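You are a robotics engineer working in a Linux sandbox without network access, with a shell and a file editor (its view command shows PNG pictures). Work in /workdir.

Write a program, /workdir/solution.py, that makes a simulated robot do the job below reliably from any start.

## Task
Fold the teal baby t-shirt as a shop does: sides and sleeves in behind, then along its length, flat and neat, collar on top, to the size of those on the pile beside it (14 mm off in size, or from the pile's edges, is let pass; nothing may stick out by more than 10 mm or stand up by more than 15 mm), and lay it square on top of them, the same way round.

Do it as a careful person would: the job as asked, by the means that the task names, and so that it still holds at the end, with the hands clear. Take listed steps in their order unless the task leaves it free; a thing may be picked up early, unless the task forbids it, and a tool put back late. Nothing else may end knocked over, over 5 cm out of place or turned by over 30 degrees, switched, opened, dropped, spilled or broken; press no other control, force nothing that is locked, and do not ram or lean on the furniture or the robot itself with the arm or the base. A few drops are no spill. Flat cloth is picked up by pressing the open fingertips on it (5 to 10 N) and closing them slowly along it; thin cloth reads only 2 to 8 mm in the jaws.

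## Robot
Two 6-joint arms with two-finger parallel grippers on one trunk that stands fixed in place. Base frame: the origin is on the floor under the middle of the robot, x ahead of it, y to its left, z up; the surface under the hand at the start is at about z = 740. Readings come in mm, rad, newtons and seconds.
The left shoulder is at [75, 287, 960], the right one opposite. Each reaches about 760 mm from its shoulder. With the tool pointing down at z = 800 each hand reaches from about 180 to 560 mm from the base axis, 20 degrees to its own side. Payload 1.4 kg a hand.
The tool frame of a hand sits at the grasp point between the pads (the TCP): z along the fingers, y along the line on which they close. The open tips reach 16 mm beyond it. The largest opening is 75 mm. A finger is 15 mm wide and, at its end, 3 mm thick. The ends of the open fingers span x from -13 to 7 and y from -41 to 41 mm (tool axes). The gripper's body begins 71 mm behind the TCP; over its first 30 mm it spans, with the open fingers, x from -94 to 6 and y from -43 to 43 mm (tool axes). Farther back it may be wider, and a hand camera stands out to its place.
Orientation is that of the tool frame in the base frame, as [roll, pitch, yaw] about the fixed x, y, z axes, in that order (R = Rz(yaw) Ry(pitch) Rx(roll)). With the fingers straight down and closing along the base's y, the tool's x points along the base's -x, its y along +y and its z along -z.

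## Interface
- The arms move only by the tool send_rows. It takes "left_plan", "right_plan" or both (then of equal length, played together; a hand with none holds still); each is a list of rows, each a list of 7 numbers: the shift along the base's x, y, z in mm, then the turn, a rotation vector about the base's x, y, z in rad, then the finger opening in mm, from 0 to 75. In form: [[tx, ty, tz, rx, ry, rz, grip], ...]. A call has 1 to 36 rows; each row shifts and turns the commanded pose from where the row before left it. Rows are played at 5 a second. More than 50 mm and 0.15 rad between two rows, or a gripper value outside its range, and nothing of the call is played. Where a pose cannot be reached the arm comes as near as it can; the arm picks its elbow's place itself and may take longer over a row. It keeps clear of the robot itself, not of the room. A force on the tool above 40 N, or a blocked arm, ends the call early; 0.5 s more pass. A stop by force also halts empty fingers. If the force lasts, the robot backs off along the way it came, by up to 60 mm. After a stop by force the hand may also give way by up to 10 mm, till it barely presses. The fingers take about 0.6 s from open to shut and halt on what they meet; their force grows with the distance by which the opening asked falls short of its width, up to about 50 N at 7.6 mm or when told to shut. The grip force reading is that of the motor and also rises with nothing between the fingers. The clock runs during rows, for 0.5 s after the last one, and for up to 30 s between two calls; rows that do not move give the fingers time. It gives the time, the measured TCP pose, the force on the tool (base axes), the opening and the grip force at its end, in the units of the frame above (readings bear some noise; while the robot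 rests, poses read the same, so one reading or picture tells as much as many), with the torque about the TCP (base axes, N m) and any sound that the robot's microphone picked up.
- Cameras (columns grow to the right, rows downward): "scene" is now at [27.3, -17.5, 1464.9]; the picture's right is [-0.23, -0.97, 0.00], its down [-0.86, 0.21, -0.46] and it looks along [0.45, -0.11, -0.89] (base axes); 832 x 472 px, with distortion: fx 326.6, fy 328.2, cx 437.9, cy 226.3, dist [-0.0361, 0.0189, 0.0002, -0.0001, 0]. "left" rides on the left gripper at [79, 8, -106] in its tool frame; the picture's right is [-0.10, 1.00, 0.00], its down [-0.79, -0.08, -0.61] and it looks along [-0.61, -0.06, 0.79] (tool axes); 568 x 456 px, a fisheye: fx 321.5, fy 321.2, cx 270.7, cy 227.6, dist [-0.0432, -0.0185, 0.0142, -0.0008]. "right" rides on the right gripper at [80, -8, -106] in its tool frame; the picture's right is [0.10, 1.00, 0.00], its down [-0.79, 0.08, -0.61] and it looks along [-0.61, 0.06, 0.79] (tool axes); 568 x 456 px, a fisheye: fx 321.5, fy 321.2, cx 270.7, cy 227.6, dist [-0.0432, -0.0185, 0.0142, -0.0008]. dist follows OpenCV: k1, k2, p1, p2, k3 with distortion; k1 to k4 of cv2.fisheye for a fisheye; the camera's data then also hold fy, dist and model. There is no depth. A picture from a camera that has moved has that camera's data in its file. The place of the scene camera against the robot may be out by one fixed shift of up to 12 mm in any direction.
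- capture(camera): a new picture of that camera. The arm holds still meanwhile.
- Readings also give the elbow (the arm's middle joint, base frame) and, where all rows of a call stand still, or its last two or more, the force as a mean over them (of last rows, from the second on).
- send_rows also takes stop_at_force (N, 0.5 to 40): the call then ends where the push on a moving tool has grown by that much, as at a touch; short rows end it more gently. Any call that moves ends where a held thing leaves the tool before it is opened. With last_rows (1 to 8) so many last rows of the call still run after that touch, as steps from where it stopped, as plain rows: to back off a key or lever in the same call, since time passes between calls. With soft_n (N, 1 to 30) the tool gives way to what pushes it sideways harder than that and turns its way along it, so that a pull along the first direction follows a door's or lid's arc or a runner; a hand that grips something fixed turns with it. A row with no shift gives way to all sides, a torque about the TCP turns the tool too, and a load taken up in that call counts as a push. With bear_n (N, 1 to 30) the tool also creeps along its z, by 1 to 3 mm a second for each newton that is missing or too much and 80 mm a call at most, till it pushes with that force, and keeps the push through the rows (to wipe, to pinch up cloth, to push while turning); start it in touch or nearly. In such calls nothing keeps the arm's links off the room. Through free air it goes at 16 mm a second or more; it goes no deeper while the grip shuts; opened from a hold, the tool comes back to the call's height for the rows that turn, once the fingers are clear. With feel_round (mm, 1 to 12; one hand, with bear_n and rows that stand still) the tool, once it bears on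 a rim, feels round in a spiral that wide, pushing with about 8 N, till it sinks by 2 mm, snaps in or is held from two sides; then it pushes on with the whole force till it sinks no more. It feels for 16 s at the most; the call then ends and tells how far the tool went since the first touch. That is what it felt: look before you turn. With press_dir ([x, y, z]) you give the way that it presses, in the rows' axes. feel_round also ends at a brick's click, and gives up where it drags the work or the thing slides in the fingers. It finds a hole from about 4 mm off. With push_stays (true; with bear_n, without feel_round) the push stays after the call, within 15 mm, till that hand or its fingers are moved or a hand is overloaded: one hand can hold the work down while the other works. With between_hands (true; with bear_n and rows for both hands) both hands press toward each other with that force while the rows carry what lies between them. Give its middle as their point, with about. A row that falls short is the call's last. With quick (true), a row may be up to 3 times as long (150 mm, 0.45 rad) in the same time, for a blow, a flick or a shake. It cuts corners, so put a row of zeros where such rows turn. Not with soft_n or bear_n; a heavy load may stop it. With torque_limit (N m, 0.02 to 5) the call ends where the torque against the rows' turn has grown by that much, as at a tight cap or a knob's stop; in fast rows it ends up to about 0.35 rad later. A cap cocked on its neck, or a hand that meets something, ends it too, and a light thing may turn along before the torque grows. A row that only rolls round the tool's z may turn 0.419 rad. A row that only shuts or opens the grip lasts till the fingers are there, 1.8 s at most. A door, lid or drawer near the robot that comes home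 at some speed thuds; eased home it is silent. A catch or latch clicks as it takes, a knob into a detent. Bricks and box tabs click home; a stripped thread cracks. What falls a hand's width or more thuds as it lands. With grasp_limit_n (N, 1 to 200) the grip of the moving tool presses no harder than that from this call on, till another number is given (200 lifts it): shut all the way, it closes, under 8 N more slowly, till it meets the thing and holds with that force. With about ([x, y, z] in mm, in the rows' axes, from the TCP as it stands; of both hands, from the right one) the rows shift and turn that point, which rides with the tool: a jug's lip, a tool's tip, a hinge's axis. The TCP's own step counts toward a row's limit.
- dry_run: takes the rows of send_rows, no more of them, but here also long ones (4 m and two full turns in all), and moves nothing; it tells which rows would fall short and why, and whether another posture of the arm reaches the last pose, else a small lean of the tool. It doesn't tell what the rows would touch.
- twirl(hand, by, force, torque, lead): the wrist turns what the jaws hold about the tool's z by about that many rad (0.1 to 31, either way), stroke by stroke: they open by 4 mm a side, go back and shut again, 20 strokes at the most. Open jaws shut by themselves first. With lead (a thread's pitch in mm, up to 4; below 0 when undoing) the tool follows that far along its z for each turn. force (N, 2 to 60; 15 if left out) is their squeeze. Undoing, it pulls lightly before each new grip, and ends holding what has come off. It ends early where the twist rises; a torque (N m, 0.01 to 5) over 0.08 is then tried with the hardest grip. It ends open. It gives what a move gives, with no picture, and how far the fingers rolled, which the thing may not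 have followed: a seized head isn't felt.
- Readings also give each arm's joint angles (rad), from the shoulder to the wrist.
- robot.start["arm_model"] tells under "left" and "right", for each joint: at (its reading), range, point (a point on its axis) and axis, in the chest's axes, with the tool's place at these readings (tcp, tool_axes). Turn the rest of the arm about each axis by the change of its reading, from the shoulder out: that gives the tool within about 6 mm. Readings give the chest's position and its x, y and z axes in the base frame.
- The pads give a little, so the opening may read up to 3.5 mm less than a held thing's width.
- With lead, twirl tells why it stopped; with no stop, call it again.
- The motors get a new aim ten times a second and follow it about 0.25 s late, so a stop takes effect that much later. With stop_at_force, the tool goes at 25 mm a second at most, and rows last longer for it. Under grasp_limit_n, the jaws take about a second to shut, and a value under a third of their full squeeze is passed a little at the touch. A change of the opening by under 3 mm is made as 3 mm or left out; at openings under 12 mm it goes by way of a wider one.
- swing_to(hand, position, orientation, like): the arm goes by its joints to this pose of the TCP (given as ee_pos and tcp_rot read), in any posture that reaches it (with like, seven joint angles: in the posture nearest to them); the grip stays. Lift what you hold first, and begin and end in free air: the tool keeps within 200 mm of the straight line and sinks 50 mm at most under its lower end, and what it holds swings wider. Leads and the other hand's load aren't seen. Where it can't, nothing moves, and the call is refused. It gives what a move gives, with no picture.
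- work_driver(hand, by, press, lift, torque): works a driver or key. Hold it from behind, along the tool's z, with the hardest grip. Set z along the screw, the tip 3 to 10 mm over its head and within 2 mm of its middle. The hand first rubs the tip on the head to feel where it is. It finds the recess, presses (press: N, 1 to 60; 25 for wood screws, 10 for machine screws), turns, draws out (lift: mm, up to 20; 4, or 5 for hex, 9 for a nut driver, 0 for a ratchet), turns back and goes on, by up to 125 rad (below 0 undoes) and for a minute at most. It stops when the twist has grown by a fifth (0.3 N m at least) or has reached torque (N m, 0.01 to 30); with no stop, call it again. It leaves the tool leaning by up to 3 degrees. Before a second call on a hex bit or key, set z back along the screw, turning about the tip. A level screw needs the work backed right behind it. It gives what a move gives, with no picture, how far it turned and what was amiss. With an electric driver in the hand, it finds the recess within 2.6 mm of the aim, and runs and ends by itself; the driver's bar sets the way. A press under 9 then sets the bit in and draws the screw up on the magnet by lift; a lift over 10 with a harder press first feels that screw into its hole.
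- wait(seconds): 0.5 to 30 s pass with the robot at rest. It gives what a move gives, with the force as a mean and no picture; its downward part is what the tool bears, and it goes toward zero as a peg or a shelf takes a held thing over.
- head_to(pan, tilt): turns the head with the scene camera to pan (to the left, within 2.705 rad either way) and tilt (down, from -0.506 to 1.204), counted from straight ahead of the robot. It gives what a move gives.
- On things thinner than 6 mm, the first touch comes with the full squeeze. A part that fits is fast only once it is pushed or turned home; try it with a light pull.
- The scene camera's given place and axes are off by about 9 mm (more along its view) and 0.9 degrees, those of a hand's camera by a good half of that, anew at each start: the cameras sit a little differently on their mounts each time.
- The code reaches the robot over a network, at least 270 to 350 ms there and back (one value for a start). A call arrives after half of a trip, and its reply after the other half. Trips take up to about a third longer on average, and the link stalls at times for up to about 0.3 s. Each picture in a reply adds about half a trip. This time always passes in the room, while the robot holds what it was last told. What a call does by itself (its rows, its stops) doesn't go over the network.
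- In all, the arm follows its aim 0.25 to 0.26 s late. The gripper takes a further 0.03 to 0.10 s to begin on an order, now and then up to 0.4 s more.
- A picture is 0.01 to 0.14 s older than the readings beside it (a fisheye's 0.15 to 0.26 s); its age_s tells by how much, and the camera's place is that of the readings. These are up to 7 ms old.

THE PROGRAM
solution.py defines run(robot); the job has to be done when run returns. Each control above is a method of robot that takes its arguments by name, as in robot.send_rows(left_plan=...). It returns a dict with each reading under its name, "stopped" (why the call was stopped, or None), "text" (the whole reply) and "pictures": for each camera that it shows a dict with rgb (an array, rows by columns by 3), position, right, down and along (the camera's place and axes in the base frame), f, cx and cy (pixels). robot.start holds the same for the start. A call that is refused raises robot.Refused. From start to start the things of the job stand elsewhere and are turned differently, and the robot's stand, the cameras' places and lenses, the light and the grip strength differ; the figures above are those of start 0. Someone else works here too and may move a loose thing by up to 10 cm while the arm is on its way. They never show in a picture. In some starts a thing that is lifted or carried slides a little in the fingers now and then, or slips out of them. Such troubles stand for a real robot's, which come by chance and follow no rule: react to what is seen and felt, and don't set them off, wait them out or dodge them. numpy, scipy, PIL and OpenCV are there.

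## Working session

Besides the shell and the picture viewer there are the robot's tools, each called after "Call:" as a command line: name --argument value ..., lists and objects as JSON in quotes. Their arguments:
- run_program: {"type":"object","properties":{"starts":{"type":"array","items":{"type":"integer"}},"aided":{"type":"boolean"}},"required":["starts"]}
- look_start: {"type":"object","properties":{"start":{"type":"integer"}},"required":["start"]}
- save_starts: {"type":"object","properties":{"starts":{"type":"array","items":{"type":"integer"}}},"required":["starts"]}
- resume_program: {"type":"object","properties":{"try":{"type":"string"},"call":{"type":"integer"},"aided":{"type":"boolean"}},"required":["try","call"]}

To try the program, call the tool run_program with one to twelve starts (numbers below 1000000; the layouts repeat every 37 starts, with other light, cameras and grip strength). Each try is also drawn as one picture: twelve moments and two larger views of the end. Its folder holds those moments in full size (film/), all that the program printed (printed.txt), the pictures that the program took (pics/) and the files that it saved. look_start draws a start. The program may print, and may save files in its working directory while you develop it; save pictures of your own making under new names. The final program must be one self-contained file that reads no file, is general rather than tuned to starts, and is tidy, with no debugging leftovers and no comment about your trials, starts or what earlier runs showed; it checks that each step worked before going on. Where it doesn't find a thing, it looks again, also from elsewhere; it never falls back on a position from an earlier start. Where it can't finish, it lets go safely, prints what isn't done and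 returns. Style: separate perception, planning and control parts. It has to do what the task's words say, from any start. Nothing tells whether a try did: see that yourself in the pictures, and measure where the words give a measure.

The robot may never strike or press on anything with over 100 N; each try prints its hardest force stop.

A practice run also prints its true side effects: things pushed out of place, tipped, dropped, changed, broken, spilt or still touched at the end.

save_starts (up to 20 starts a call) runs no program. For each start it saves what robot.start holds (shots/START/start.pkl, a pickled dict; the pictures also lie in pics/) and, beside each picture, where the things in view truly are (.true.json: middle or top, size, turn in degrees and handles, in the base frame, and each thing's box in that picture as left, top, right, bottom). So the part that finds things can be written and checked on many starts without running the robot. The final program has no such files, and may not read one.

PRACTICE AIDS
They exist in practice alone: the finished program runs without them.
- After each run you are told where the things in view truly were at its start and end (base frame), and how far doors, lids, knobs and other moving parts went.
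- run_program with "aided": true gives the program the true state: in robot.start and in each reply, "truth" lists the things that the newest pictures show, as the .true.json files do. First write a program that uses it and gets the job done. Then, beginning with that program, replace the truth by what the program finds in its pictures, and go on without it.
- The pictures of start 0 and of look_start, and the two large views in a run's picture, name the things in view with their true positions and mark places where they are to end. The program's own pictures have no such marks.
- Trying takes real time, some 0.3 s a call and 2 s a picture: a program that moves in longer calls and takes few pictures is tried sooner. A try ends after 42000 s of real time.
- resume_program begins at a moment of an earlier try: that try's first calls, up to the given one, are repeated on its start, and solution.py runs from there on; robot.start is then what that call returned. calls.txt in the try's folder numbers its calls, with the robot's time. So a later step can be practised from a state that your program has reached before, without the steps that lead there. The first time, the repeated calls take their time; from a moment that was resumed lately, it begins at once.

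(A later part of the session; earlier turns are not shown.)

```bash
cd /workdir; ls; ls dev; wc -l solution.py dev/*.py; cat dev/x_res.py
```

```text
__pycache__
dev
pics
runs
shots
solution.py
start0
a_geom.py
b_see.py
c_kin.py
cam.py
d_plan.py
e_ctl.py
fake.py
fit3.py
fit4.py
fitcol.py
fitcol2.py
fres.py
j_job.py
kin.py
layouts.json
lib.py
m.png
mk.sh
old_c_kin12.py
old_d_plan12.py
old_exp11.py
old_exp12.py
old_exp8.py
old_exp9.py
show.py
six.py
summ.py
t.py
x_exp.py
x_pin.py
x_probe.py
x_probe2.py
x_res.py
z_dbg.py
z_lay.py
   928 solution.py
    85 dev/a_geom.py
   167 dev/b_see.py
   175 dev/c_kin.py
    24 dev/cam.py
    62 dev/d_plan.py
    48 dev/e_ctl.py
    99 dev/fake.py
    54 dev/fit3.py
    35 dev/fit4.py
    45 dev/fitcol.py
    55 dev/fitcol2.py
     8 dev/fres.py
   286 dev/j_job.py
    30 dev/kin.py
    13 dev/lib.py
   168 dev/old_c_kin12.py
    62 dev/old_d_plan12.py
   359 dev/old_exp11.py
   359 dev/old_exp12.py
   302 dev/old_exp8.py
   348 dev/old_exp9.py
    30 dev/show.py
    46 dev/six.py
    13 dev/summ.py
     5 dev/t.py
   359 dev/x_exp.py
   394 dev/x_pin.py
    38 dev/x_probe.py
    52 dev/x_probe2.py
    65 dev/x_res.py
    40 dev/z_dbg.py
     3 dev/z_lay.py
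  4757 total
    def watch(self, target, azimuth, dist=330, height=90):
        h = 'right'
        p = Pose(at_height(np.array(target) - dist * heading(azimuth), height), [azimuth, 32 * DEG, 0], 75)
        must(self.arms.play(self.arms.route({h: p})))

    def look(self, tag):
        self.scene(tag); DBG.snap(self.robot, 'right', tag, self.arms)

    def shove(self, K, goal):
        arms, h = self.arms, 'left'
        start = Pose(self.at(h, K.origin, 6), [K.angle, 0, 0], 56)
        end = Pose(self.at(h, goal.origin, 6), [goal.angle, 0, 0], 56)
        path = self.plan({h: Move(start, end, (0, .3, 0), (0, .3, 0))}, 12, 40)[h]
        way = arms.route({h: path[0].moved(50 * UP)})[h]
        must(arms.play({h: way + [path[0].moved(z * UP) for z in (30, 15, 5)]}))
        must(arms.play({h: path[:1] * 5 + path[1:] + path[-1:]}, bear_n=4, press_dir=[0, 0, -1]))
        arms.aim[h].tip[2] = arms.pose(h).tip[2] - 5
        DBG.snap(self.robot, h, 'shoved')
        up = arms.aim[h].moved([0, 0, 45])
        must(arms.play({h: [up] + arms.route({h: PARK[h]}, {h: up})[h]}))

    def bring(self):
        arms, h = self.arms, 'left'
        view, seen, K, size = self.packet('packet', self.F.angle, 12)
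        self.find_pile(view); P = self.P
        goal = Frame(P.world([0, -(82 + V['gap'] + size[1] / 2)]), P.angle)
        self.shove(K, goal)
        view, seen, K, size = self.packet('staged', goal.angle, 12)
        DBG.p('STAGED', goal.local(K.origin), (K.angle - goal.angle) / DEG)
        deep, width = V['deep'], min(size[1], 175)
        spot = K.world([V['u'], deep - size[1] / 2])
        p = Pose(self.at(h, spot - K.v * 20, 4), [K.angle, 0, 0], 0)
        first = self.plan({h: Move(p, p.moved([0, 0, 50]), (.05, .3, 0), (.05, .3, 0))})[h][0].angles
        grab = Grab(spot, K.v, first, seen.points, V['pack'])
        self.watch(P.origin - 60 * P.v, 66 * DEG, 390)
        self.take({h: grab}, seen.points, WORLD, 40, 10, 4, 2.0)
        p, L = arms.aim[h], width - deep + 12
        way = [p.tip + np.append(K.v * a, b) for a, b in ((0, 0), (4, 22), (35, 70), (80, 105))]
        way += [self.at(h, P.world([V['u'], -82 + a]), PILE_TOP + b) for a, b in ((-15, 88), (50, 92), (85, 78), (L - 25, 45), (L - 8, 26), (L, 14))]
        move = Move(p, Pose(way[-1], [P.angle + first[0] - K.angle, 0, -V['tilt'] * DEG], 0), (0, 0, 0), (.04, .2, .3), way=way)
        path = self.plan({h: move}, 16)[h][1:]; DBG.spare(arms.room, {h: path})
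        cuts = [int(len(path) * k) for k in (0, .45, .62, .75, .87, 1)]
        for k, (a, b) in enumerate(zip(cuts, cuts[1:])):
            must(arms.play({h: path[a:b]}))
            self.look('way%d' % k)
        grab.sense = 1
        self.let_go({h: grab}, 36, out=deep - 4)
        DBG.snap(self.robot, 'right', 'end')
        view, seen, K, size = self.packet('end', P.angle, PILE_TOP + 12)
        DBG.p('RESULT', P.local(K.origin), (K.angle - P.angle) / DEG, size)
        self.hover({h: Pose(self.at(h, P.origin - [50, 0], 0), [P.angle * .5, 10 * DEG, 0], 75)}, 120)
        DBG.snap(self.robot, h, 'top')


V = dict(deep=34, u=-25, pack=(0, .1, 12), gap=25, tilt=45)


def run(robot):
    job = Job(robot); job.arms.aim = {h: PARK[h].moved() for h in HANDS}
    job.shift = np.array([7.9, 0.1, 4.1]); job.arms.room = Room(683, -201); job.bias['left'] = np.array([-3, -1, 1.]); job.F = Frame((0, 0), 12 * DEG)
    try:
        job.bring()
    except Exception as e:
        import traceback
        DBG.p(traceback.format_exc()); print('failed', repr(e))
```

Call:
resume_program --try "012_start12" --call 61 --aided true

```text
start 12: the program ran to its end; ended at 168 s after 34 calls; force stops 0; side effects: none; picture: runs/015_start12/film.png
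truly, at the start (base frame, mm): teal baby t-shirt middle [466.0, 46.0, 742.0], its own corners (two of the hem, then the upper outer ends) [[294.0, -102.0, 742.0], [274.0, 167.0, 745.0], [537.0, 261.0, 743.0], [569.0, -156.0, 743.0]], the middle of its top edge [626.0, 58.0, 742.0], 100% lying open; folded yellow baby t-shirt middle [349.0, 367.0, 770.0], turned -68.0 degrees; folded white baby t-shirt middle [345.0, 374.0, 750.0], turned -70.0 degrees; larder left door middle [348.0, -425.0, 998.0], turned to 0.0 degrees (shut 0.0, open 98.0)
truly, at the end (base frame, mm): teal baby t-shirt middle [334.0, 339.0, 791.0], its own corners (two of the hem, then the upper outer ends) [[412.0, 398.0, 799.0], [432.0, 321.0, 787.0], [341.0, 369.0, 796.0], [362.0, 301.0, 789.0]], the middle of its top edge [412.0, 361.0, 795.0], 26% lying open; folded yellow baby t-shirt middle [345.0, 380.0, 770.0], turned -74.0 degrees; folded white baby t-shirt middle [344.0, 375.0, 750.0], turned -71.0 degrees; larder left door middle [348.0, -425.0, 998.0], turned to 0.0 degrees (shut 0.0, open 98.0)
truly, parts that move: larder left door turns from 0 (shut) to 98 (open) degrees: 0 at the start, 0 to 0 on the way, 0 at the end
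```

```bash
cd /workdir/dev; cat a_geom.py b_see.py
```

```text
import time
from collections import namedtuple

import cv2
import numpy as np
from scipy.ndimage import gaussian_filter1d, map_coordinates, minimum_filter1d
from scipy.optimize import least_squares
from scipy.spatial.transform import Rotation

HANDS = ("left", "right")
SIDE = {"left": 1.0, "right": -1.0}
UP = np.array([0.0, 0.0, 1.0])
TABLE_Z = 740.0
TIP = np.array([2.0, 0.0, 16.0])
DEG = np.pi / 180
FINGERS_DOWN = np.diag([-1.0, 1.0, -1.0])


def other(hand):
    return "right" if hand == "left" else "left"


def unit(v):
    return np.asarray(v, float) / max(np.linalg.norm(v), 1e-9)


def heading(angle):
    return np.array([np.cos(angle), np.sin(angle)])


def closing_line(angles):
    return heading(angles[0] + np.pi / 2)


def at_height(xy, height):
    return np.array([xy[0], xy[1], TABLE_Z + height])


def tool_axes(angles):
    """angles: yaw, lean, tilt. Fingers down, leant forward about the closing line, tilted left, then turned."""
    turns = np.asarray(angles, float)[..., [1, 2, 0]] * [-1, 1, 1]
    return Rotation.from_euler("yxz", turns).as_matrix() @ FINGERS_DOWN


def tool_angles(axes):
    return Rotation.from_matrix(axes @ FINGERS_DOWN).as_euler("yxz")[[2, 0, 1]] * [1, -1, 1]


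def turn_between(a, b):
    return Rotation.from_matrix(b @ a.T).as_rotvec()


class Frame:
    """A place and heading on the table: u runs toward the collar, v to the left."""

    def __init__(self, origin, angle):
        self.origin, self.angle = np.array(origin[:2], float), float(angle)
        self.u, self.v = heading(angle), heading(angle + np.pi / 2)

    def world(self, uv):
        uv = np.asarray(uv, float)
        return self.origin + uv[..., :1] * self.u + uv[..., 1:2] * self.v

    def local(self, xy):
        d = np.asarray(xy, float)[..., :2] - self.origin
        return np.stack([d @ self.u, d @ self.v], -1)


class Pose:
    """The point between the fingertips, the tool's angles and the opening."""

    def __init__(self, tip, angles, grip):
        self.tip, self.angles, self.grip = np.array(tip, float), np.array(angles, float), float(grip)
        self.axes = tool_axes(self.angles)

    @property
    def tcp(self):
        return self.tip - self.axes @ TIP

    def moved(self, shift=(0, 0, 0), grip=None):
        return Pose(self.tip + shift, self.angles, self.grip if grip is None else grip)

    def toward(self, goal, share):
        return Pose(*(a + share * (b - a) for a, b in
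                      ((self.tip, goal.tip), (self.angles, goal.angles), (self.grip, goal.grip))))


def mirrored(half):
    half = np.array(half, float)
    return np.vstack([half, half[::-1] * [1, -1]])


SHIRT = mirrored([(0, 134.5), (203, 134.5), (193, 173), (266, 210), (322, 118), (346, 54), (354, 45), (345, 22)])
STRIP = mirrored([(0, 80), (336, 81.5), (346, 54), (354, 45), (345, 22)])
FOLDED = mirrored([(-86, 0), (-82, 62), (-60, 70), (-15, 78), (55, 81), (72, 74), (78, 52), (86, 44), (79, 25)])


class View:
    """A picture and the camera that took it."""

    def __init__(self, picture):
        self.rgb = cv2.GaussianBlur(picture["rgb"].astype(np.float32), (0, 0), 0.6)
        self.place = np.array(picture["position"], float)
        self.axes = np.array([picture[name] for name in ("right", "down", "along")], float)
        self.lens = picture

    def pixels(self, points):
        x, y, z = np.moveaxis((np.asarray(points, float) - self.place) @ self.axes.T, -1, 0)
        k = self.lens["dist"]
        if self.lens["model"] == "fisheye":
            radius = np.maximum(np.hypot(x, y), 1e-9)
            angle = np.arctan2(radius, z)
            scale = angle * np.polyval([k[3], k[2], k[1], k[0], 1], angle ** 2) / radius
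            u, v = x * scale, y * scale
        else:
            a, b = x / np.maximum(z, 1.0), y / np.maximum(z, 1.0)
            square = a * a + b * b
            scale = np.polyval([k[4], k[1], k[0], 1], square)
            u = a * scale + 2 * k[2] * a * b + k[3] * (square + 2 * a * a)
            v = b * scale + 2 * k[3] * a * b + k[2] * (square + 2 * b * b)
        return np.stack([self.lens["cx"] + self.lens["f"] * u, self.lens["cy"] + self.lens["fy"] * v], -1)

    def fingertip_offset(self, pose):
        """A hand camera sits a little off its stated place: the fingertips in its picture tell how far, or None."""
        def seen(points):
            return self.pixels(pose.tcp + np.array(points, float) @ pose.axes.T)

        stencil = np.zeros(self.rgb.shape[:2], np.float32)
        for margin, weight in ((3.0, -1.0), (0.0, 1.0)):
            for side in (1, -1):
                wedge = [(6, -margin, 11 + 2 * margin), (6, 2.5 + margin, 11 + 2 * margin),
                         (6, 10 + margin, -11), (-2, -margin, -8)]
                corners = seen([(x, side * (pose.grip / 2 + y), z) for x, y, z in wedge])
                cv2.fillPoly(stencil, [np.round(corners * 16).astype(np.int32)], weight, shift=4)
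        left, top, wide, tall = cv2.boundingRect((stencil != 0).astype(np.uint8))
        slack = 26
        window = self.rgb[top - slack:top + tall + slack, left - slack:left + wide + slack]
        plain = ~is_teal(window)
        dark = plain & (window[..., 0] < np.percentile(window[..., 0][plain], [10, 90]).mean())
        score = cv2.matchTemplate(dark.astype(np.float32), stencil[top:top + tall, left:left + wide], cv2.TM_CCORR)
        _, best, _, shift = cv2.minMaxLoc(cv2.GaussianBlur(score, (0, 0), 1.0))
        if best < 0.45 * (stencil > 0).sum():
            return None
        return (slack - np.array(shift)) * np.linalg.norm(pose.tip - self.place) / self.lens["f"]


def tealness(rgb):
    return (rgb[..., 1] - rgb[..., 0]) / (rgb[..., 1] + rgb[..., 0] + 8)


def warmth(rgb):
    return (rgb[..., 0] - rgb[..., 2]) / (rgb[..., 0] + rgb[..., 2] + 8)


def is_teal(rgb):
    return (tealness(rgb) > 0.1) & (warmth(rgb) < -0.05)


def is_yellow(rgb):
    green = (2 * rgb[..., 1] - rgb[..., 0] - rgb[..., 2]) / (rgb.sum(-1) + 12)
    return (green > 0.055) & (warmth(rgb) > 0.2)


class Outline:
    """The rim of a patch seen from above. Where clear is set, the rim is the thing's own and not an arm's."""

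    def __init__(self, points, normals, clear):
        self.points, self.normals, self.clear = points, normals, clear
        moments = cv2.moments(points.astype(np.float32))
        self.area = moments["m00"]
        self.centre = np.array([moments["m10"], moments["m01"]]) / max(self.area, 1.0)

    def rim(self, near=(0, 0), within=np.inf):
        keep = self.clear & (np.linalg.norm(self.points - near, axis=1) < within)
        return self.points[keep], self.normals[keep]


class TopView:
    """The level plane at one height, redrawn from a view at a pixel a millimetre."""

    def __init__(self, view, low, high, height):
        self.low = np.round(low)
        x, y = np.meshgrid(np.arange(self.low[0], high[0]), np.arange(self.low[1], high[1]))
        where = view.pixels(np.dstack([x, y, np.full_like(x, TABLE_Z + height)])).astype(np.float32)
        self.rgb = cv2.remap(view.rgb, where, None, cv2.INTER_LINEAR)

    def colour(self, points):
        where = (np.asarray(points) - self.low).astype(np.float32)
        return cv2.remap(self.rgb, where.reshape(1, -1, 2), None, cv2.INTER_LINEAR).reshape(where.shape[:-1] + (3,))

    def outlines(self, is_colour, least=1500):
        mask = cv2.morphologyEx(is_colour(self.rgb).astype(np.uint8), cv2.MORPH_OPEN, np.ones((3, 3), np.uint8))
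        found = []
        for contour in cv2.findContours(mask, cv2.RETR_EXTERNAL, cv2.CHAIN_APPROX_NONE)[0]:
            if cv2.contourArea(contour) >= least:
                points = gaussian_filter1d(contour[:, 0] + self.low, 1.5, axis=0, mode="wrap")
                normals = units(np.roll(points, -4, 0) - np.roll(points, 4, 0))[:, ::-1] * [-1, 1]
                beyond = self.colour(points + 6 * normals)
                wood = ((warmth(beyond) > max(0.55 * np.percentile(warmth(beyond), 80), 0.08))
                        & (beyond[:, 0] > 0.5 * np.percentile(beyond[:, 0], 80)))
                found.append(Outline(points + 0.5 * normals, normals, minimum_filter1d(wood, 7, mode="wrap")))
        return sorted(found, key=lambda outline: -outline.area)


Fit = namedtuple("Fit", "frame share scale")


def match(shape, rim, guess, reach, turn, scale=0.0):
    """The frame in which a polygon best fits a rim, near a guess, and the share of the rim that then fits."""
    pad = 80
    low = np.floor(shape.min(0)) - pad
    inside = np.zeros((np.ptp(shape, axis=0) + 2 * pad).astype(int)[::-1], np.uint8)
    cv2.fillPoly(inside, [np.round((shape - low) * 16).astype(np.int32)], 1, shift=4)
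    depth = cv2.distanceTransform(1 - inside, cv2.DIST_L2, 5) - cv2.distanceTransform(inside, cv2.DIST_L2, 5)
    depth = cv2.GaussianBlur(depth.astype(float), (0, 0), 1.0)
    every = max(len(rim[0]) // 120, 1)
    points, normals = rim[0][::every], rim[1][::every]
    probes = guess.local(np.vstack([points + 3 * normals, points - 3 * normals]))
    wanted, pivot = np.repeat([3.0, -3.0], len(points)), probes.mean(0)

    def misfit(x, order):
        x = np.atleast_2d(x)[:, None]
        d = (probes - pivot) * (1 + x[..., 3:4])
        cos, sin = np.cos(x[..., 2]), np.sin(x[..., 2])
        u, v = np.moveaxis(pivot - low + x[..., :2], -1, 0) + np.array([cos * d[..., 0] - sin * d[..., 1],
                                                                        sin * d[..., 0] + cos * d[..., 1]])
        return map_coordinates(depth, [v, u], order=order, mode="nearest") - wanted

    steps = np.arange(-(reach // 5), reach // 5 + 1) * 5.0
    turns = np.arange(-(turn // 0.07), turn // 0.07 + 1) * 0.07
    tries = np.stack(np.meshgrid(steps, steps, turns, [0.0]), -1).reshape(-1, 4)
    doubt = np.array([reach, reach, turn, max(scale, 1e-5)]) / 4
    costs = np.minimum(misfit(tries, 0) ** 2, 64).mean(1) + 0.1 * ((tries / doubt) ** 2).sum(1)
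    x = least_squares(lambda x: np.append(misfit(x, 1)[0], x / doubt), tries[np.argmin(costs)],
                      bounds=(-5 * doubt, 5 * doubt), loss="soft_l1", f_scale=2.0, x_scale=doubt, max_nfev=25).x
    frame = Frame((0, 0), guess.angle - x[2])
    frame.origin = guess.world(pivot) - frame.world(pivot + x[:2])
    return Fit(frame, float((abs(misfit(x, 1)) < 4).mean()), 1 + x[3])


def table_edges(top, middle):
    """The table's far and right edges: where the wood's colour ends, beyond the things that lie on it."""
    wood = np.where(is_teal(top.rgb) | is_yellow(top.rgb), np.nan, warmth(top.rgb))
    column, row = np.round(middle - top.low).astype(int)

    def drop(lines):
        profile = np.ma.median(np.ma.masked_invalid(lines), axis=0).filled(np.nanmedian(lines))
        return int(np.argmin(gaussian_filter1d(profile, 4, order=1)))

    far = column + drop(wood[max(row - 150, 0):row + 300:6, column:])
    right = row - drop(wood[row::-1, max(far - 260, 0):far - 20:6].T)
    return top.low[0] + far, top.low[1] + right
```

```bash
cd /workdir/dev; cat c_kin.py d_plan.py e_ctl.py z_dbg.py
```

```text
SHOULDER = {"left": np.array([60.0, 300.0, 960.0]), "right": np.array([60.0, -300.0, 960.0])}
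UPPER_ARM, FOREARM = 264.0, 252.3
# Balls that fill the arm: link (upper arm, forearm, wrist, hand), centre in that link's axes, radius.
BALLS = np.array([(0, 80, 0, 0, 38), (0, 140, 0, 0, 38), (0, 200, 0, 0, 38),
                  (1, 0, 0, 0, 57), (1, 20, 0, 45, 55), (1, 70, 0, 42, 48), (1, 120, 0, 28, 42), (1, 165, 0, 18, 40),
                  (1, 210, 0, 10, 36), (2, 0, 0, 0, 42), (2, 70, 0, 0, 34), (2, 70, 0, 45, 34), (2, 70, 0, 85, 34),
                  (3, 93, 0, -122, 20), (3, 40, 0, -120, 12), (3, -45, 0, -141, 34), (3, -11, 25, -71, 28),
                  (3, -11, -25, -71, 28), (3, -73, 32, -79, 26), (3, -73, -32, -79, 26), (3, -8, 0, -33, 24),
                  (3, 3, 0, 5, 10)], float)
LINK, RADII = BALLS[:, 0].astype(int), BALLS[:, 4]


def dot(a, b):
    return (a * b).sum(-1, keepdims=True)


def units(v):
    return v / np.maximum(np.linalg.norm(v, axis=-1, keepdims=True), 1e-9)


def posture(hand, tips, axes):
    """For many poses: how far the arm is from its joints' limits, and the centres of balls that fill it."""
    x, y, z = axes[:, :, 0], axes[:, :, 1], axes[:, :, 2]
    tcp = tips - axes @ TIP
    knuckle = tcp - 44 * x - 169.9 * z
    out = units((knuckle - SHOULDER[hand]) * [1, 1, 0])
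    across = np.cross(UP, out)
    link = units(z - dot(z, across) * across)
    wrist, shoulder = knuckle - 70.4 * link, SHOULDER[hand] + 20 * out

    def slope(v):
        return np.arctan2(v[:, 2:], dot(v, out))

    span = np.linalg.norm(wrist - shoulder, axis=1, keepdims=True)
    rise = slope(wrist - shoulder) + np.arccos(
        np.clip((UPPER_ARM ** 2 + span ** 2 - FOREARM ** 2) / (2 * UPPER_ARM * span), -1, 1))
    elbow = shoulder + UPPER_ARM * (np.cos(rise) * out + np.sin(rise) * UP)
    pitch = slope(wrist - elbow) - slope(link) - 0.24
    level = units(across - dot(across, z) * z)
    roll = np.arctan2(dot(np.cross(y, level), z), dot(level, y))
    slack = np.hstack([508 - span, span - 110, 200 * (1.52 - abs(pitch)), 200 * (2.02 - abs(roll)),
                       200 * (1.4 - abs(np.arcsin(np.clip(dot(z, across), -1, 1))))]).min(1)
    along = np.stack([units(elbow - shoulder), units(wrist - elbow), link], 1)
    sideways = np.broadcast_to(across[:, None], along.shape)
    frames = np.concatenate([np.stack([along, sideways, np.cross(along, sideways)], -1), axes[:, None]], 1)
    origins = np.stack([shoulder, elbow, wrist, tcp], 1)
    return slack, origins[:, LINK] + (frames[:, LINK] * BALLS[:, None, 1:4]).sum(-1)


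def gaps(balls, others, mine=slice(None), theirs=slice(None)):
    a, b = balls[:, mine], others[:, theirs]
    square = dot(a, a) + dot(b, b).swapaxes(1, 2) - 2 * a @ b.swapaxes(1, 2)
    return np.sqrt(np.maximum(square, 0)) - RADII[mine, None] - RADII[theirs]


class Room:
    """What the arms keep clear of: the robot's own shelf, the table, the wall and the cupboard on the right."""

    def __init__(self, far, right):
        self.far, self.right = far, right

    def clearance(self, hand, balls):
        x, y, z = np.moveaxis(balls, -1, 0)
        cupboard = np.hypot(np.maximum(self.far - 355 - x, 0), np.maximum(y - self.right + 62, 0))
        furniture = (np.minimum(cupboard, self.far - x) - RADII).min(1) - 14
        table = (z - TABLE_Z - RADII)[:, :-2].min(1) - 18
        beyond = np.stack([x - 157, abs(y) - 430, abs(z - 830) - 32])
        shelf = np.linalg.norm(np.maximum(beyond, 0), axis=0) + np.minimum(beyond.max(0), 0)
        foot = np.hypot(np.hypot(x - 60, y - SHOULDER[hand][1]), np.maximum(z - 1000, 0)) - 54
        body = (np.minimum(shelf, foot) - RADII)[:, LINK >= 2].min(1)
        return [furniture, table, body, gaps(balls, balls, LINK == 3, LINK == 0).min((1, 2)) - 5]

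    def spare(self, poses):
        """poses: hand -> (tips, angles). The room to spare in mm, a row for each kind of limit."""
        arms = {hand: posture(hand, tips, tool_axes(angles)) for hand, (tips, angles) in poses.items()}
        spare = [row for hand, (slack, balls) in arms.items() for row in [slack] + self.clearance(hand, balls)]
        if len(arms) == 2:
            apart, arm = gaps(arms["left"][1], arms["right"][1]), LINK < 3
            spare += [apart[:, arm].min((1, 2)) - 12, apart[:, :, arm].min((1, 2)) - 12,
                      apart[:, ~arm][:, :, ~arm].min((1, 2)) - 8]
        return np.array(spare)

    def least_spare(self, paths):
        count = max(len(p) for p in paths.values())
        padded = {h: p + p[-1:] * (count - len(p)) for h, p in paths.items()}
        return self.spare({h: (np.array([q.tip for q in p]), np.array([q.angles for q in p]))
                           for h, p in padded.items()}).min()


class Move:
    """A hand's wished way from one pose to another, and how freely the planner may depart from it."""

    def __init__(self, start, goal, free_start=(0, 0, 0), free_goal=(0, 0, 0), roam=0.0, way=None):
        self.start, self.goal, self.roam = start, goal, roam
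        self.freedom = np.array([free_start, free_goal, (0.3, 0.25, 0.25)], float)
        self.way = np.array([start.tip, goal.tip] if way is None else way, float)

    def at(self, t, x):
        """Tips and angles at the shares t of the way, for each row of departures x."""
        t = np.asarray(t, float)
        length = np.concatenate([[0], np.cumsum(np.linalg.norm(np.diff(self.way, axis=0), axis=1) + 1e-6)])
        tips = np.stack([np.interp(t * length[-1], length, c) for c in self.way.T], -1)
        t = t[None, :, None]
        bump = 4 * t * (1 - t)
        first, last, middle = (self.freedom[k] * x[:, None, 3 * k:3 * k + 3] for k in range(3))
        angles = (1 - t) * (self.start.angles + first) + t * (self.goal.angles + last) + bump * middle
        shift = self.roam * x[:, None, 9:12]
        shift[..., 2] = np.maximum(shift[..., 2], 0)
        return tips + bump * shift, angles


def arch_way(start, goal, height):
    """The way of a held edge over its fold line: short of taut, so that the rest is not dragged along."""
    s = np.linspace(-1, 1, 81)[:, None]
    power = np.where(s < 0, 1.4, 1.6)
    return start + (s + 1) / 2 * (goal - start) + height * (1 - abs(s) ** power) ** (1 / power) * UP


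def minimise(residuals, size):
    """Damped Gauss-Newton from the wish itself and, if that stays tight, from the best of some samples."""
    def descend(x):
        for _ in range(14):
            r = residuals(np.vstack([x, x + 0.02 * np.eye(size)]))
            slope = (r[1:] - r[0]) / 0.02
            steps = np.array([np.linalg.solve(slope @ slope.T + damping * np.eye(size), -slope @ r[0])
                              for damping in (0, 3, 30, 300)])
            tries = x + np.vstack([steps, 0.4 * steps])
            costs = (residuals(tries) ** 2).sum(1)
            if costs.min() > 0.99 * (r[0] ** 2).sum() - 1e-3:
                return (r[0] ** 2).sum(), x
            x = tries[np.argmin(costs)]
        return costs.min(), x

    best = descend(np.zeros(size))
    if best[0] > 12:
        samples = np.random.default_rng(0).normal(size=(120, size))
        seeds = samples[np.argsort((residuals(samples) ** 2).sum(1))[:2]]
        best = min([best] + [descend(x) for x in seeds], key=lambda found: found[0])
    return best[1]


def plan_moves(room, moves, step=45.0, hover=0.0, still=None):
    """Paths for hands that move together, each from its first pose to its last, at most step mm a row."""
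    checks = np.linspace(0, 1, 15)

    def residuals(x):
        poses = {}
        for k, (hand, move) in enumerate(moves.items()):
            tips, angles = move.at(np.append(checks, [0, 1]), x[:, 12 * k:12 * k + 12])
            if hover:
                tips[:, -2:, 2] += hover
            poses[hand] = tips.reshape(-1, 3), angles.reshape(-1, 3)
        for hand, pose in (still or {}).items():
            poses.setdefault(hand, tuple(np.tile(v, (len(x) * (len(checks) + 2), 1)) for v in (pose.tip, pose.angles)))
        spare = room.spare(poses).T.reshape(len(x), -1)
        return np.hstack([x, np.minimum(spare - 8, 0) / 4])

    x = minimise(residuals, 12 * len(moves))
    for count in range(2, 100):
        t = np.linspace(0, 1, count + 1)
        t = 0.7 * t + 0.3 * (3 * t ** 2 - 2 * t ** 3)
        ways = [move.at(t, x[None, 12 * k:12 * k + 12]) for k, move in enumerate(moves.values())]
        if all(np.linalg.norm(np.diff(tips[0], axis=0), axis=1).max() <= step
               and np.linalg.norm(np.diff(angles[0], axis=0), axis=1).max() <= 0.135 for tips, angles in ways):
            break
    return {hand: [Pose(*pose, move.goal.grip) for pose in zip(tips[0], angles[0])]
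            for (hand, move), (tips, angles) in zip(moves.items(), ways)}


def line(start, goal, step=45.0, least=1):
    turn = np.linalg.norm(goal.angles - start.angles)
    count = max(least, int(np.ceil(max(np.linalg.norm(goal.tip - start.tip) / step, turn / 0.135))))
    return [start.toward(goal, (k + 1) / count) for k in range(count)]


PARK = {"left": Pose([265, 420, 965], [30 * DEG, 0, 0], 40), "right": Pose([205, -235, 975], [0, 4 * DEG, 0], 40)}
PILE_TOP = 40.0
SHOULDER_U = 336.0
WORLD = Frame((0, 0), 0)


def reflect(point, a, b):
    along = unit(np.subtract(b, a))
    d = np.subtract(point, a)
    return a + 2 * (d @ along) * along - d


def fold_way(here, flat, goal, height):
    way = arch_way(flat, goal, height)
    return np.vstack([here, way[np.argmin(np.linalg.norm(way - here, axis=1)) + 3:]])


class Grab:
    """A pinch of an edge: the inner fingertip presses on the spot, the outer one stands on the table beyond the rim."""

    def __init__(self, spot, inward, angles, rim, style):
        self.spot, (self.yaw, self.lean) = np.array(spot, float), angles[:2]
        self.tilt, self.share, gap = style
        self.sense = np.sign(closing_line(angles) @ inward)
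        self.inward = np.append(self.sense * closing_line(angles), 0)
        self.opening = 20.0
        while self.opening < 48 and any(
                cv2.pointPolygonTest(rim.astype(np.float32), self.spot - (self.opening + 1.5) * self.inward[:2]
                                     + beside * heading(self.yaw), True) > -gap for beside in (-6, 0, 6)):
            self.opening += 1

    def closing(self):
        tilt = self.tilt * DEG
        return [Pose(at_height(self.spot, grip / 2 * abs(np.sin(tilt)))
                     - self.inward * (grip / 2 + 1.5 + self.share * (self.opening - grip)),
                     [self.yaw, self.lean, self.sense * tilt], grip)
                for grip in np.linspace(self.opening, 0, int(self.opening / 5.2) + 1)]


def side_holds(side):
    """Where the hands hold one side of the shirt, and how they are turned there: at the cuff and near the hem."""
    k = SIDE[side]
    return {side: (np.array(V['cuff']) * [1, k], k * 20 * DEG), other(side): (np.array(V['corner']) * [1, k], k * 25 * DEG)}


def side_moves(side, frame, crease, bias, held=None):
    """Both hands take one side over the crease, whose distances from the middle at hem and shoulder are given."""
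    k, moves = SIDE[side], {}
    for hand, (uv, yaw) in side_holds(side).items():
        end = reflect(uv, np.array([0, k * crease[0]]), np.array([SHOULDER_U, k * crease[1]]))
        flat = at_height(frame.world(uv), 0) + bias[hand]
        goal = at_height(frame.world(end), V['end'][hand != side] + 3 * (hand == side == 'right')) + bias[hand]
        tilt, share, _ = V['style'][hand != side]
        beyond = np.append(k * closing_line([frame.angle + yaw]) * (16 + 10 * share), 0)
        start = held[hand] if held else Pose(flat + beyond, [frame.angle + yaw, 0, -k * tilt * DEG], 0)
        turn = 0.15 if hand == side else 0.35
        last = Pose(goal, [2 * frame.angle - start.angles[0], 0, k * 18 * DEG], 0)
        moves[hand] = Move(start, last, (0, 0, 0) if held else (turn, 0.35, 0), (turn, 0.4, 0.3),
                           way=fold_way(start.tip, flat, goal, V['arch'] * np.linalg.norm(uv - end)))
    return moves


class Trouble(Exception):
    """A step did not go as planned."""


class Arms:
    """Plays paths of poses and keeps track of where the hands were told to be."""

    def __init__(self, robot):
        self.robot, self.reading = robot, robot.start
        self.aim = {h: self.pose(h) for h in HANDS}
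        self.room = None

    def pose(self, hand):
        axes = Rotation.from_euler("xyz", self.reading[hand + "_tcp_rot"]).as_matrix()
        return Pose(self.reading[hand + "_ee_pos"] + axes @ TIP, tool_angles(axes), min(75.0, self.opening(hand)))

    def opening(self, hand):
        return float(self.reading[hand + "_opening"])

    def play(self, paths, **options):
        """True if all rows were played; otherwise the aims are set to where the hands are."""
        dense = {h: [self.aim[h]] for h in paths}
        for k in range(max(len(p) for p in paths.values())):
            goals = {h: p[min(k, len(p) - 1)] for h, p in paths.items()}
            count = max(len(line(dense[h][-1], g, 47.0)) for h, g in goals.items())
            for h, g in goals.items():
                dense[h] += line(dense[h][-1], g, 47.0, count)
        rows = {h: [np.concatenate([b.tcp - a.tcp, turn_between(a.axes, b.axes), [np.clip(b.grip, 0, 75)]]).tolist()
                    for a, b in zip(p, p[1:])] for h, p in dense.items()}
        for first in range(0, len(dense[next(iter(paths))]) - 1, 36):
            self.reading = self.robot.send_rows(**{h + "_plan": r[first:first + 36] for h, r in rows.items()}, **options)
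            for h, p in dense.items():
                self.aim[h] = p[min(first + 36, len(p) - 1)]
            DBG.call(self, dense, options)  # DEV
            if self.reading["stopped"] or "out of reach" in self.reading["text"]:
                for h in paths:
                    self.aim[h] = self.pose(h).moved(grip=self.aim[h].grip)
                return False
        return True

    def route(self, goals, starts=None):
        """Free paths to these poses; a hand without a goal is kept clear of."""
        starts = starts or self.aim
        paths = plan_moves(self.room, {h: Move(starts[h], goals[h], roam=45.0) for h in goals}, still=self.aim)
        DBG.spare(self.room, paths)  # DEV
        return {h: paths[h][1:] for h in goals}


class Dbg:
    def __init__(s):
        s.f = open('log.txt', 'w'); s.t0 = time.time(); s.n = 0; s.t = 0; s.arms = None
    def p(s, *a):
        print(*[np.round(x, 1) if isinstance(x, (np.ndarray, float)) else x for x in a], file=s.f, flush=True)
    def call(s, arms, paths, options):
        r = arms.reading; s.arms = arms
        s.k = getattr(s, 'k', 0); out = '  t%.1f w%.0f n%d %s' % (r['time_s'], time.time() - s.t0, max(map(len, paths.values())), ','.join(options))
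        for h in paths:
            m = arms.pose(h); a = arms.aim[h]
            out += ' |%s tip %s err %s r%s F %s op %.1f' % (h[0], m.tip.round(0), (m.tip - a.tip).round(1), (turn_between(a.axes, m.axes) / DEG).round(0), np.round(r[h + '_force']), arms.opening(h))
        print(out.replace('. ', ' ').replace('.]', ']').replace('  ', ' '), r['stopped'] or '', file=s.f, flush=True)
        extra = [l for l in r['text'].split('\n') if not l.startswith(('left', 'right', 'time', 'chest', 'head'))]
        extra += [l for l in r['text'].split('\n') if 'reach' in l]
        if any(extra): s.p('     ', str(extra)[:400])
    def spare(s, room, paths):
        a = room.spare({h: (np.array([q.tip for q in p]), np.array([q.angles for q in p])) for h, p in paths.items()})
        i, j = np.unravel_index(a.argmin(), a.shape)
        names = [h[0] + n for h in paths for n in ('Reach', 'Furn', 'Table', 'Body', 'Fold')] + ['AA', 'AA', 'HH']
        if a.min() < 3: s.p('   route spare', round(a.min()), names[i], '%d/%d' % (j, a.shape[1]))
    def truth(s, r, tag=''):
        for t in r.get('truth', []):
            if 'teal' in t['name']:
                s.p('   TRUE', tag, str({k: v for k, v in t.items() if k not in ('name', 'box', 'corners')}).replace('.0', ''))
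            if 'yellow' in t['name']:
                s.p('   TRUE pile', t['centre'], t['yaw'])
    def snap(s, robot, cam, tag, arms=None):
        r = robot.capture(camera=cam)
        s.keep(r, cam, tag, arms or s.arms)
        return r
    def keep(s, r, cam, tag, arms):
        import pickle
        s.n += 1
        with open('snap_%02d_%s_%s.pkl' % (s.n, tag, cam), 'wb') as f:
            pickle.dump(dict(pic=r['pictures'][cam], truth=r.get('truth'), reading={k: v for k, v in (arms.reading if arms else {}).items() if k not in ('pictures', 'text')}), f)


DBG = Dbg()
```

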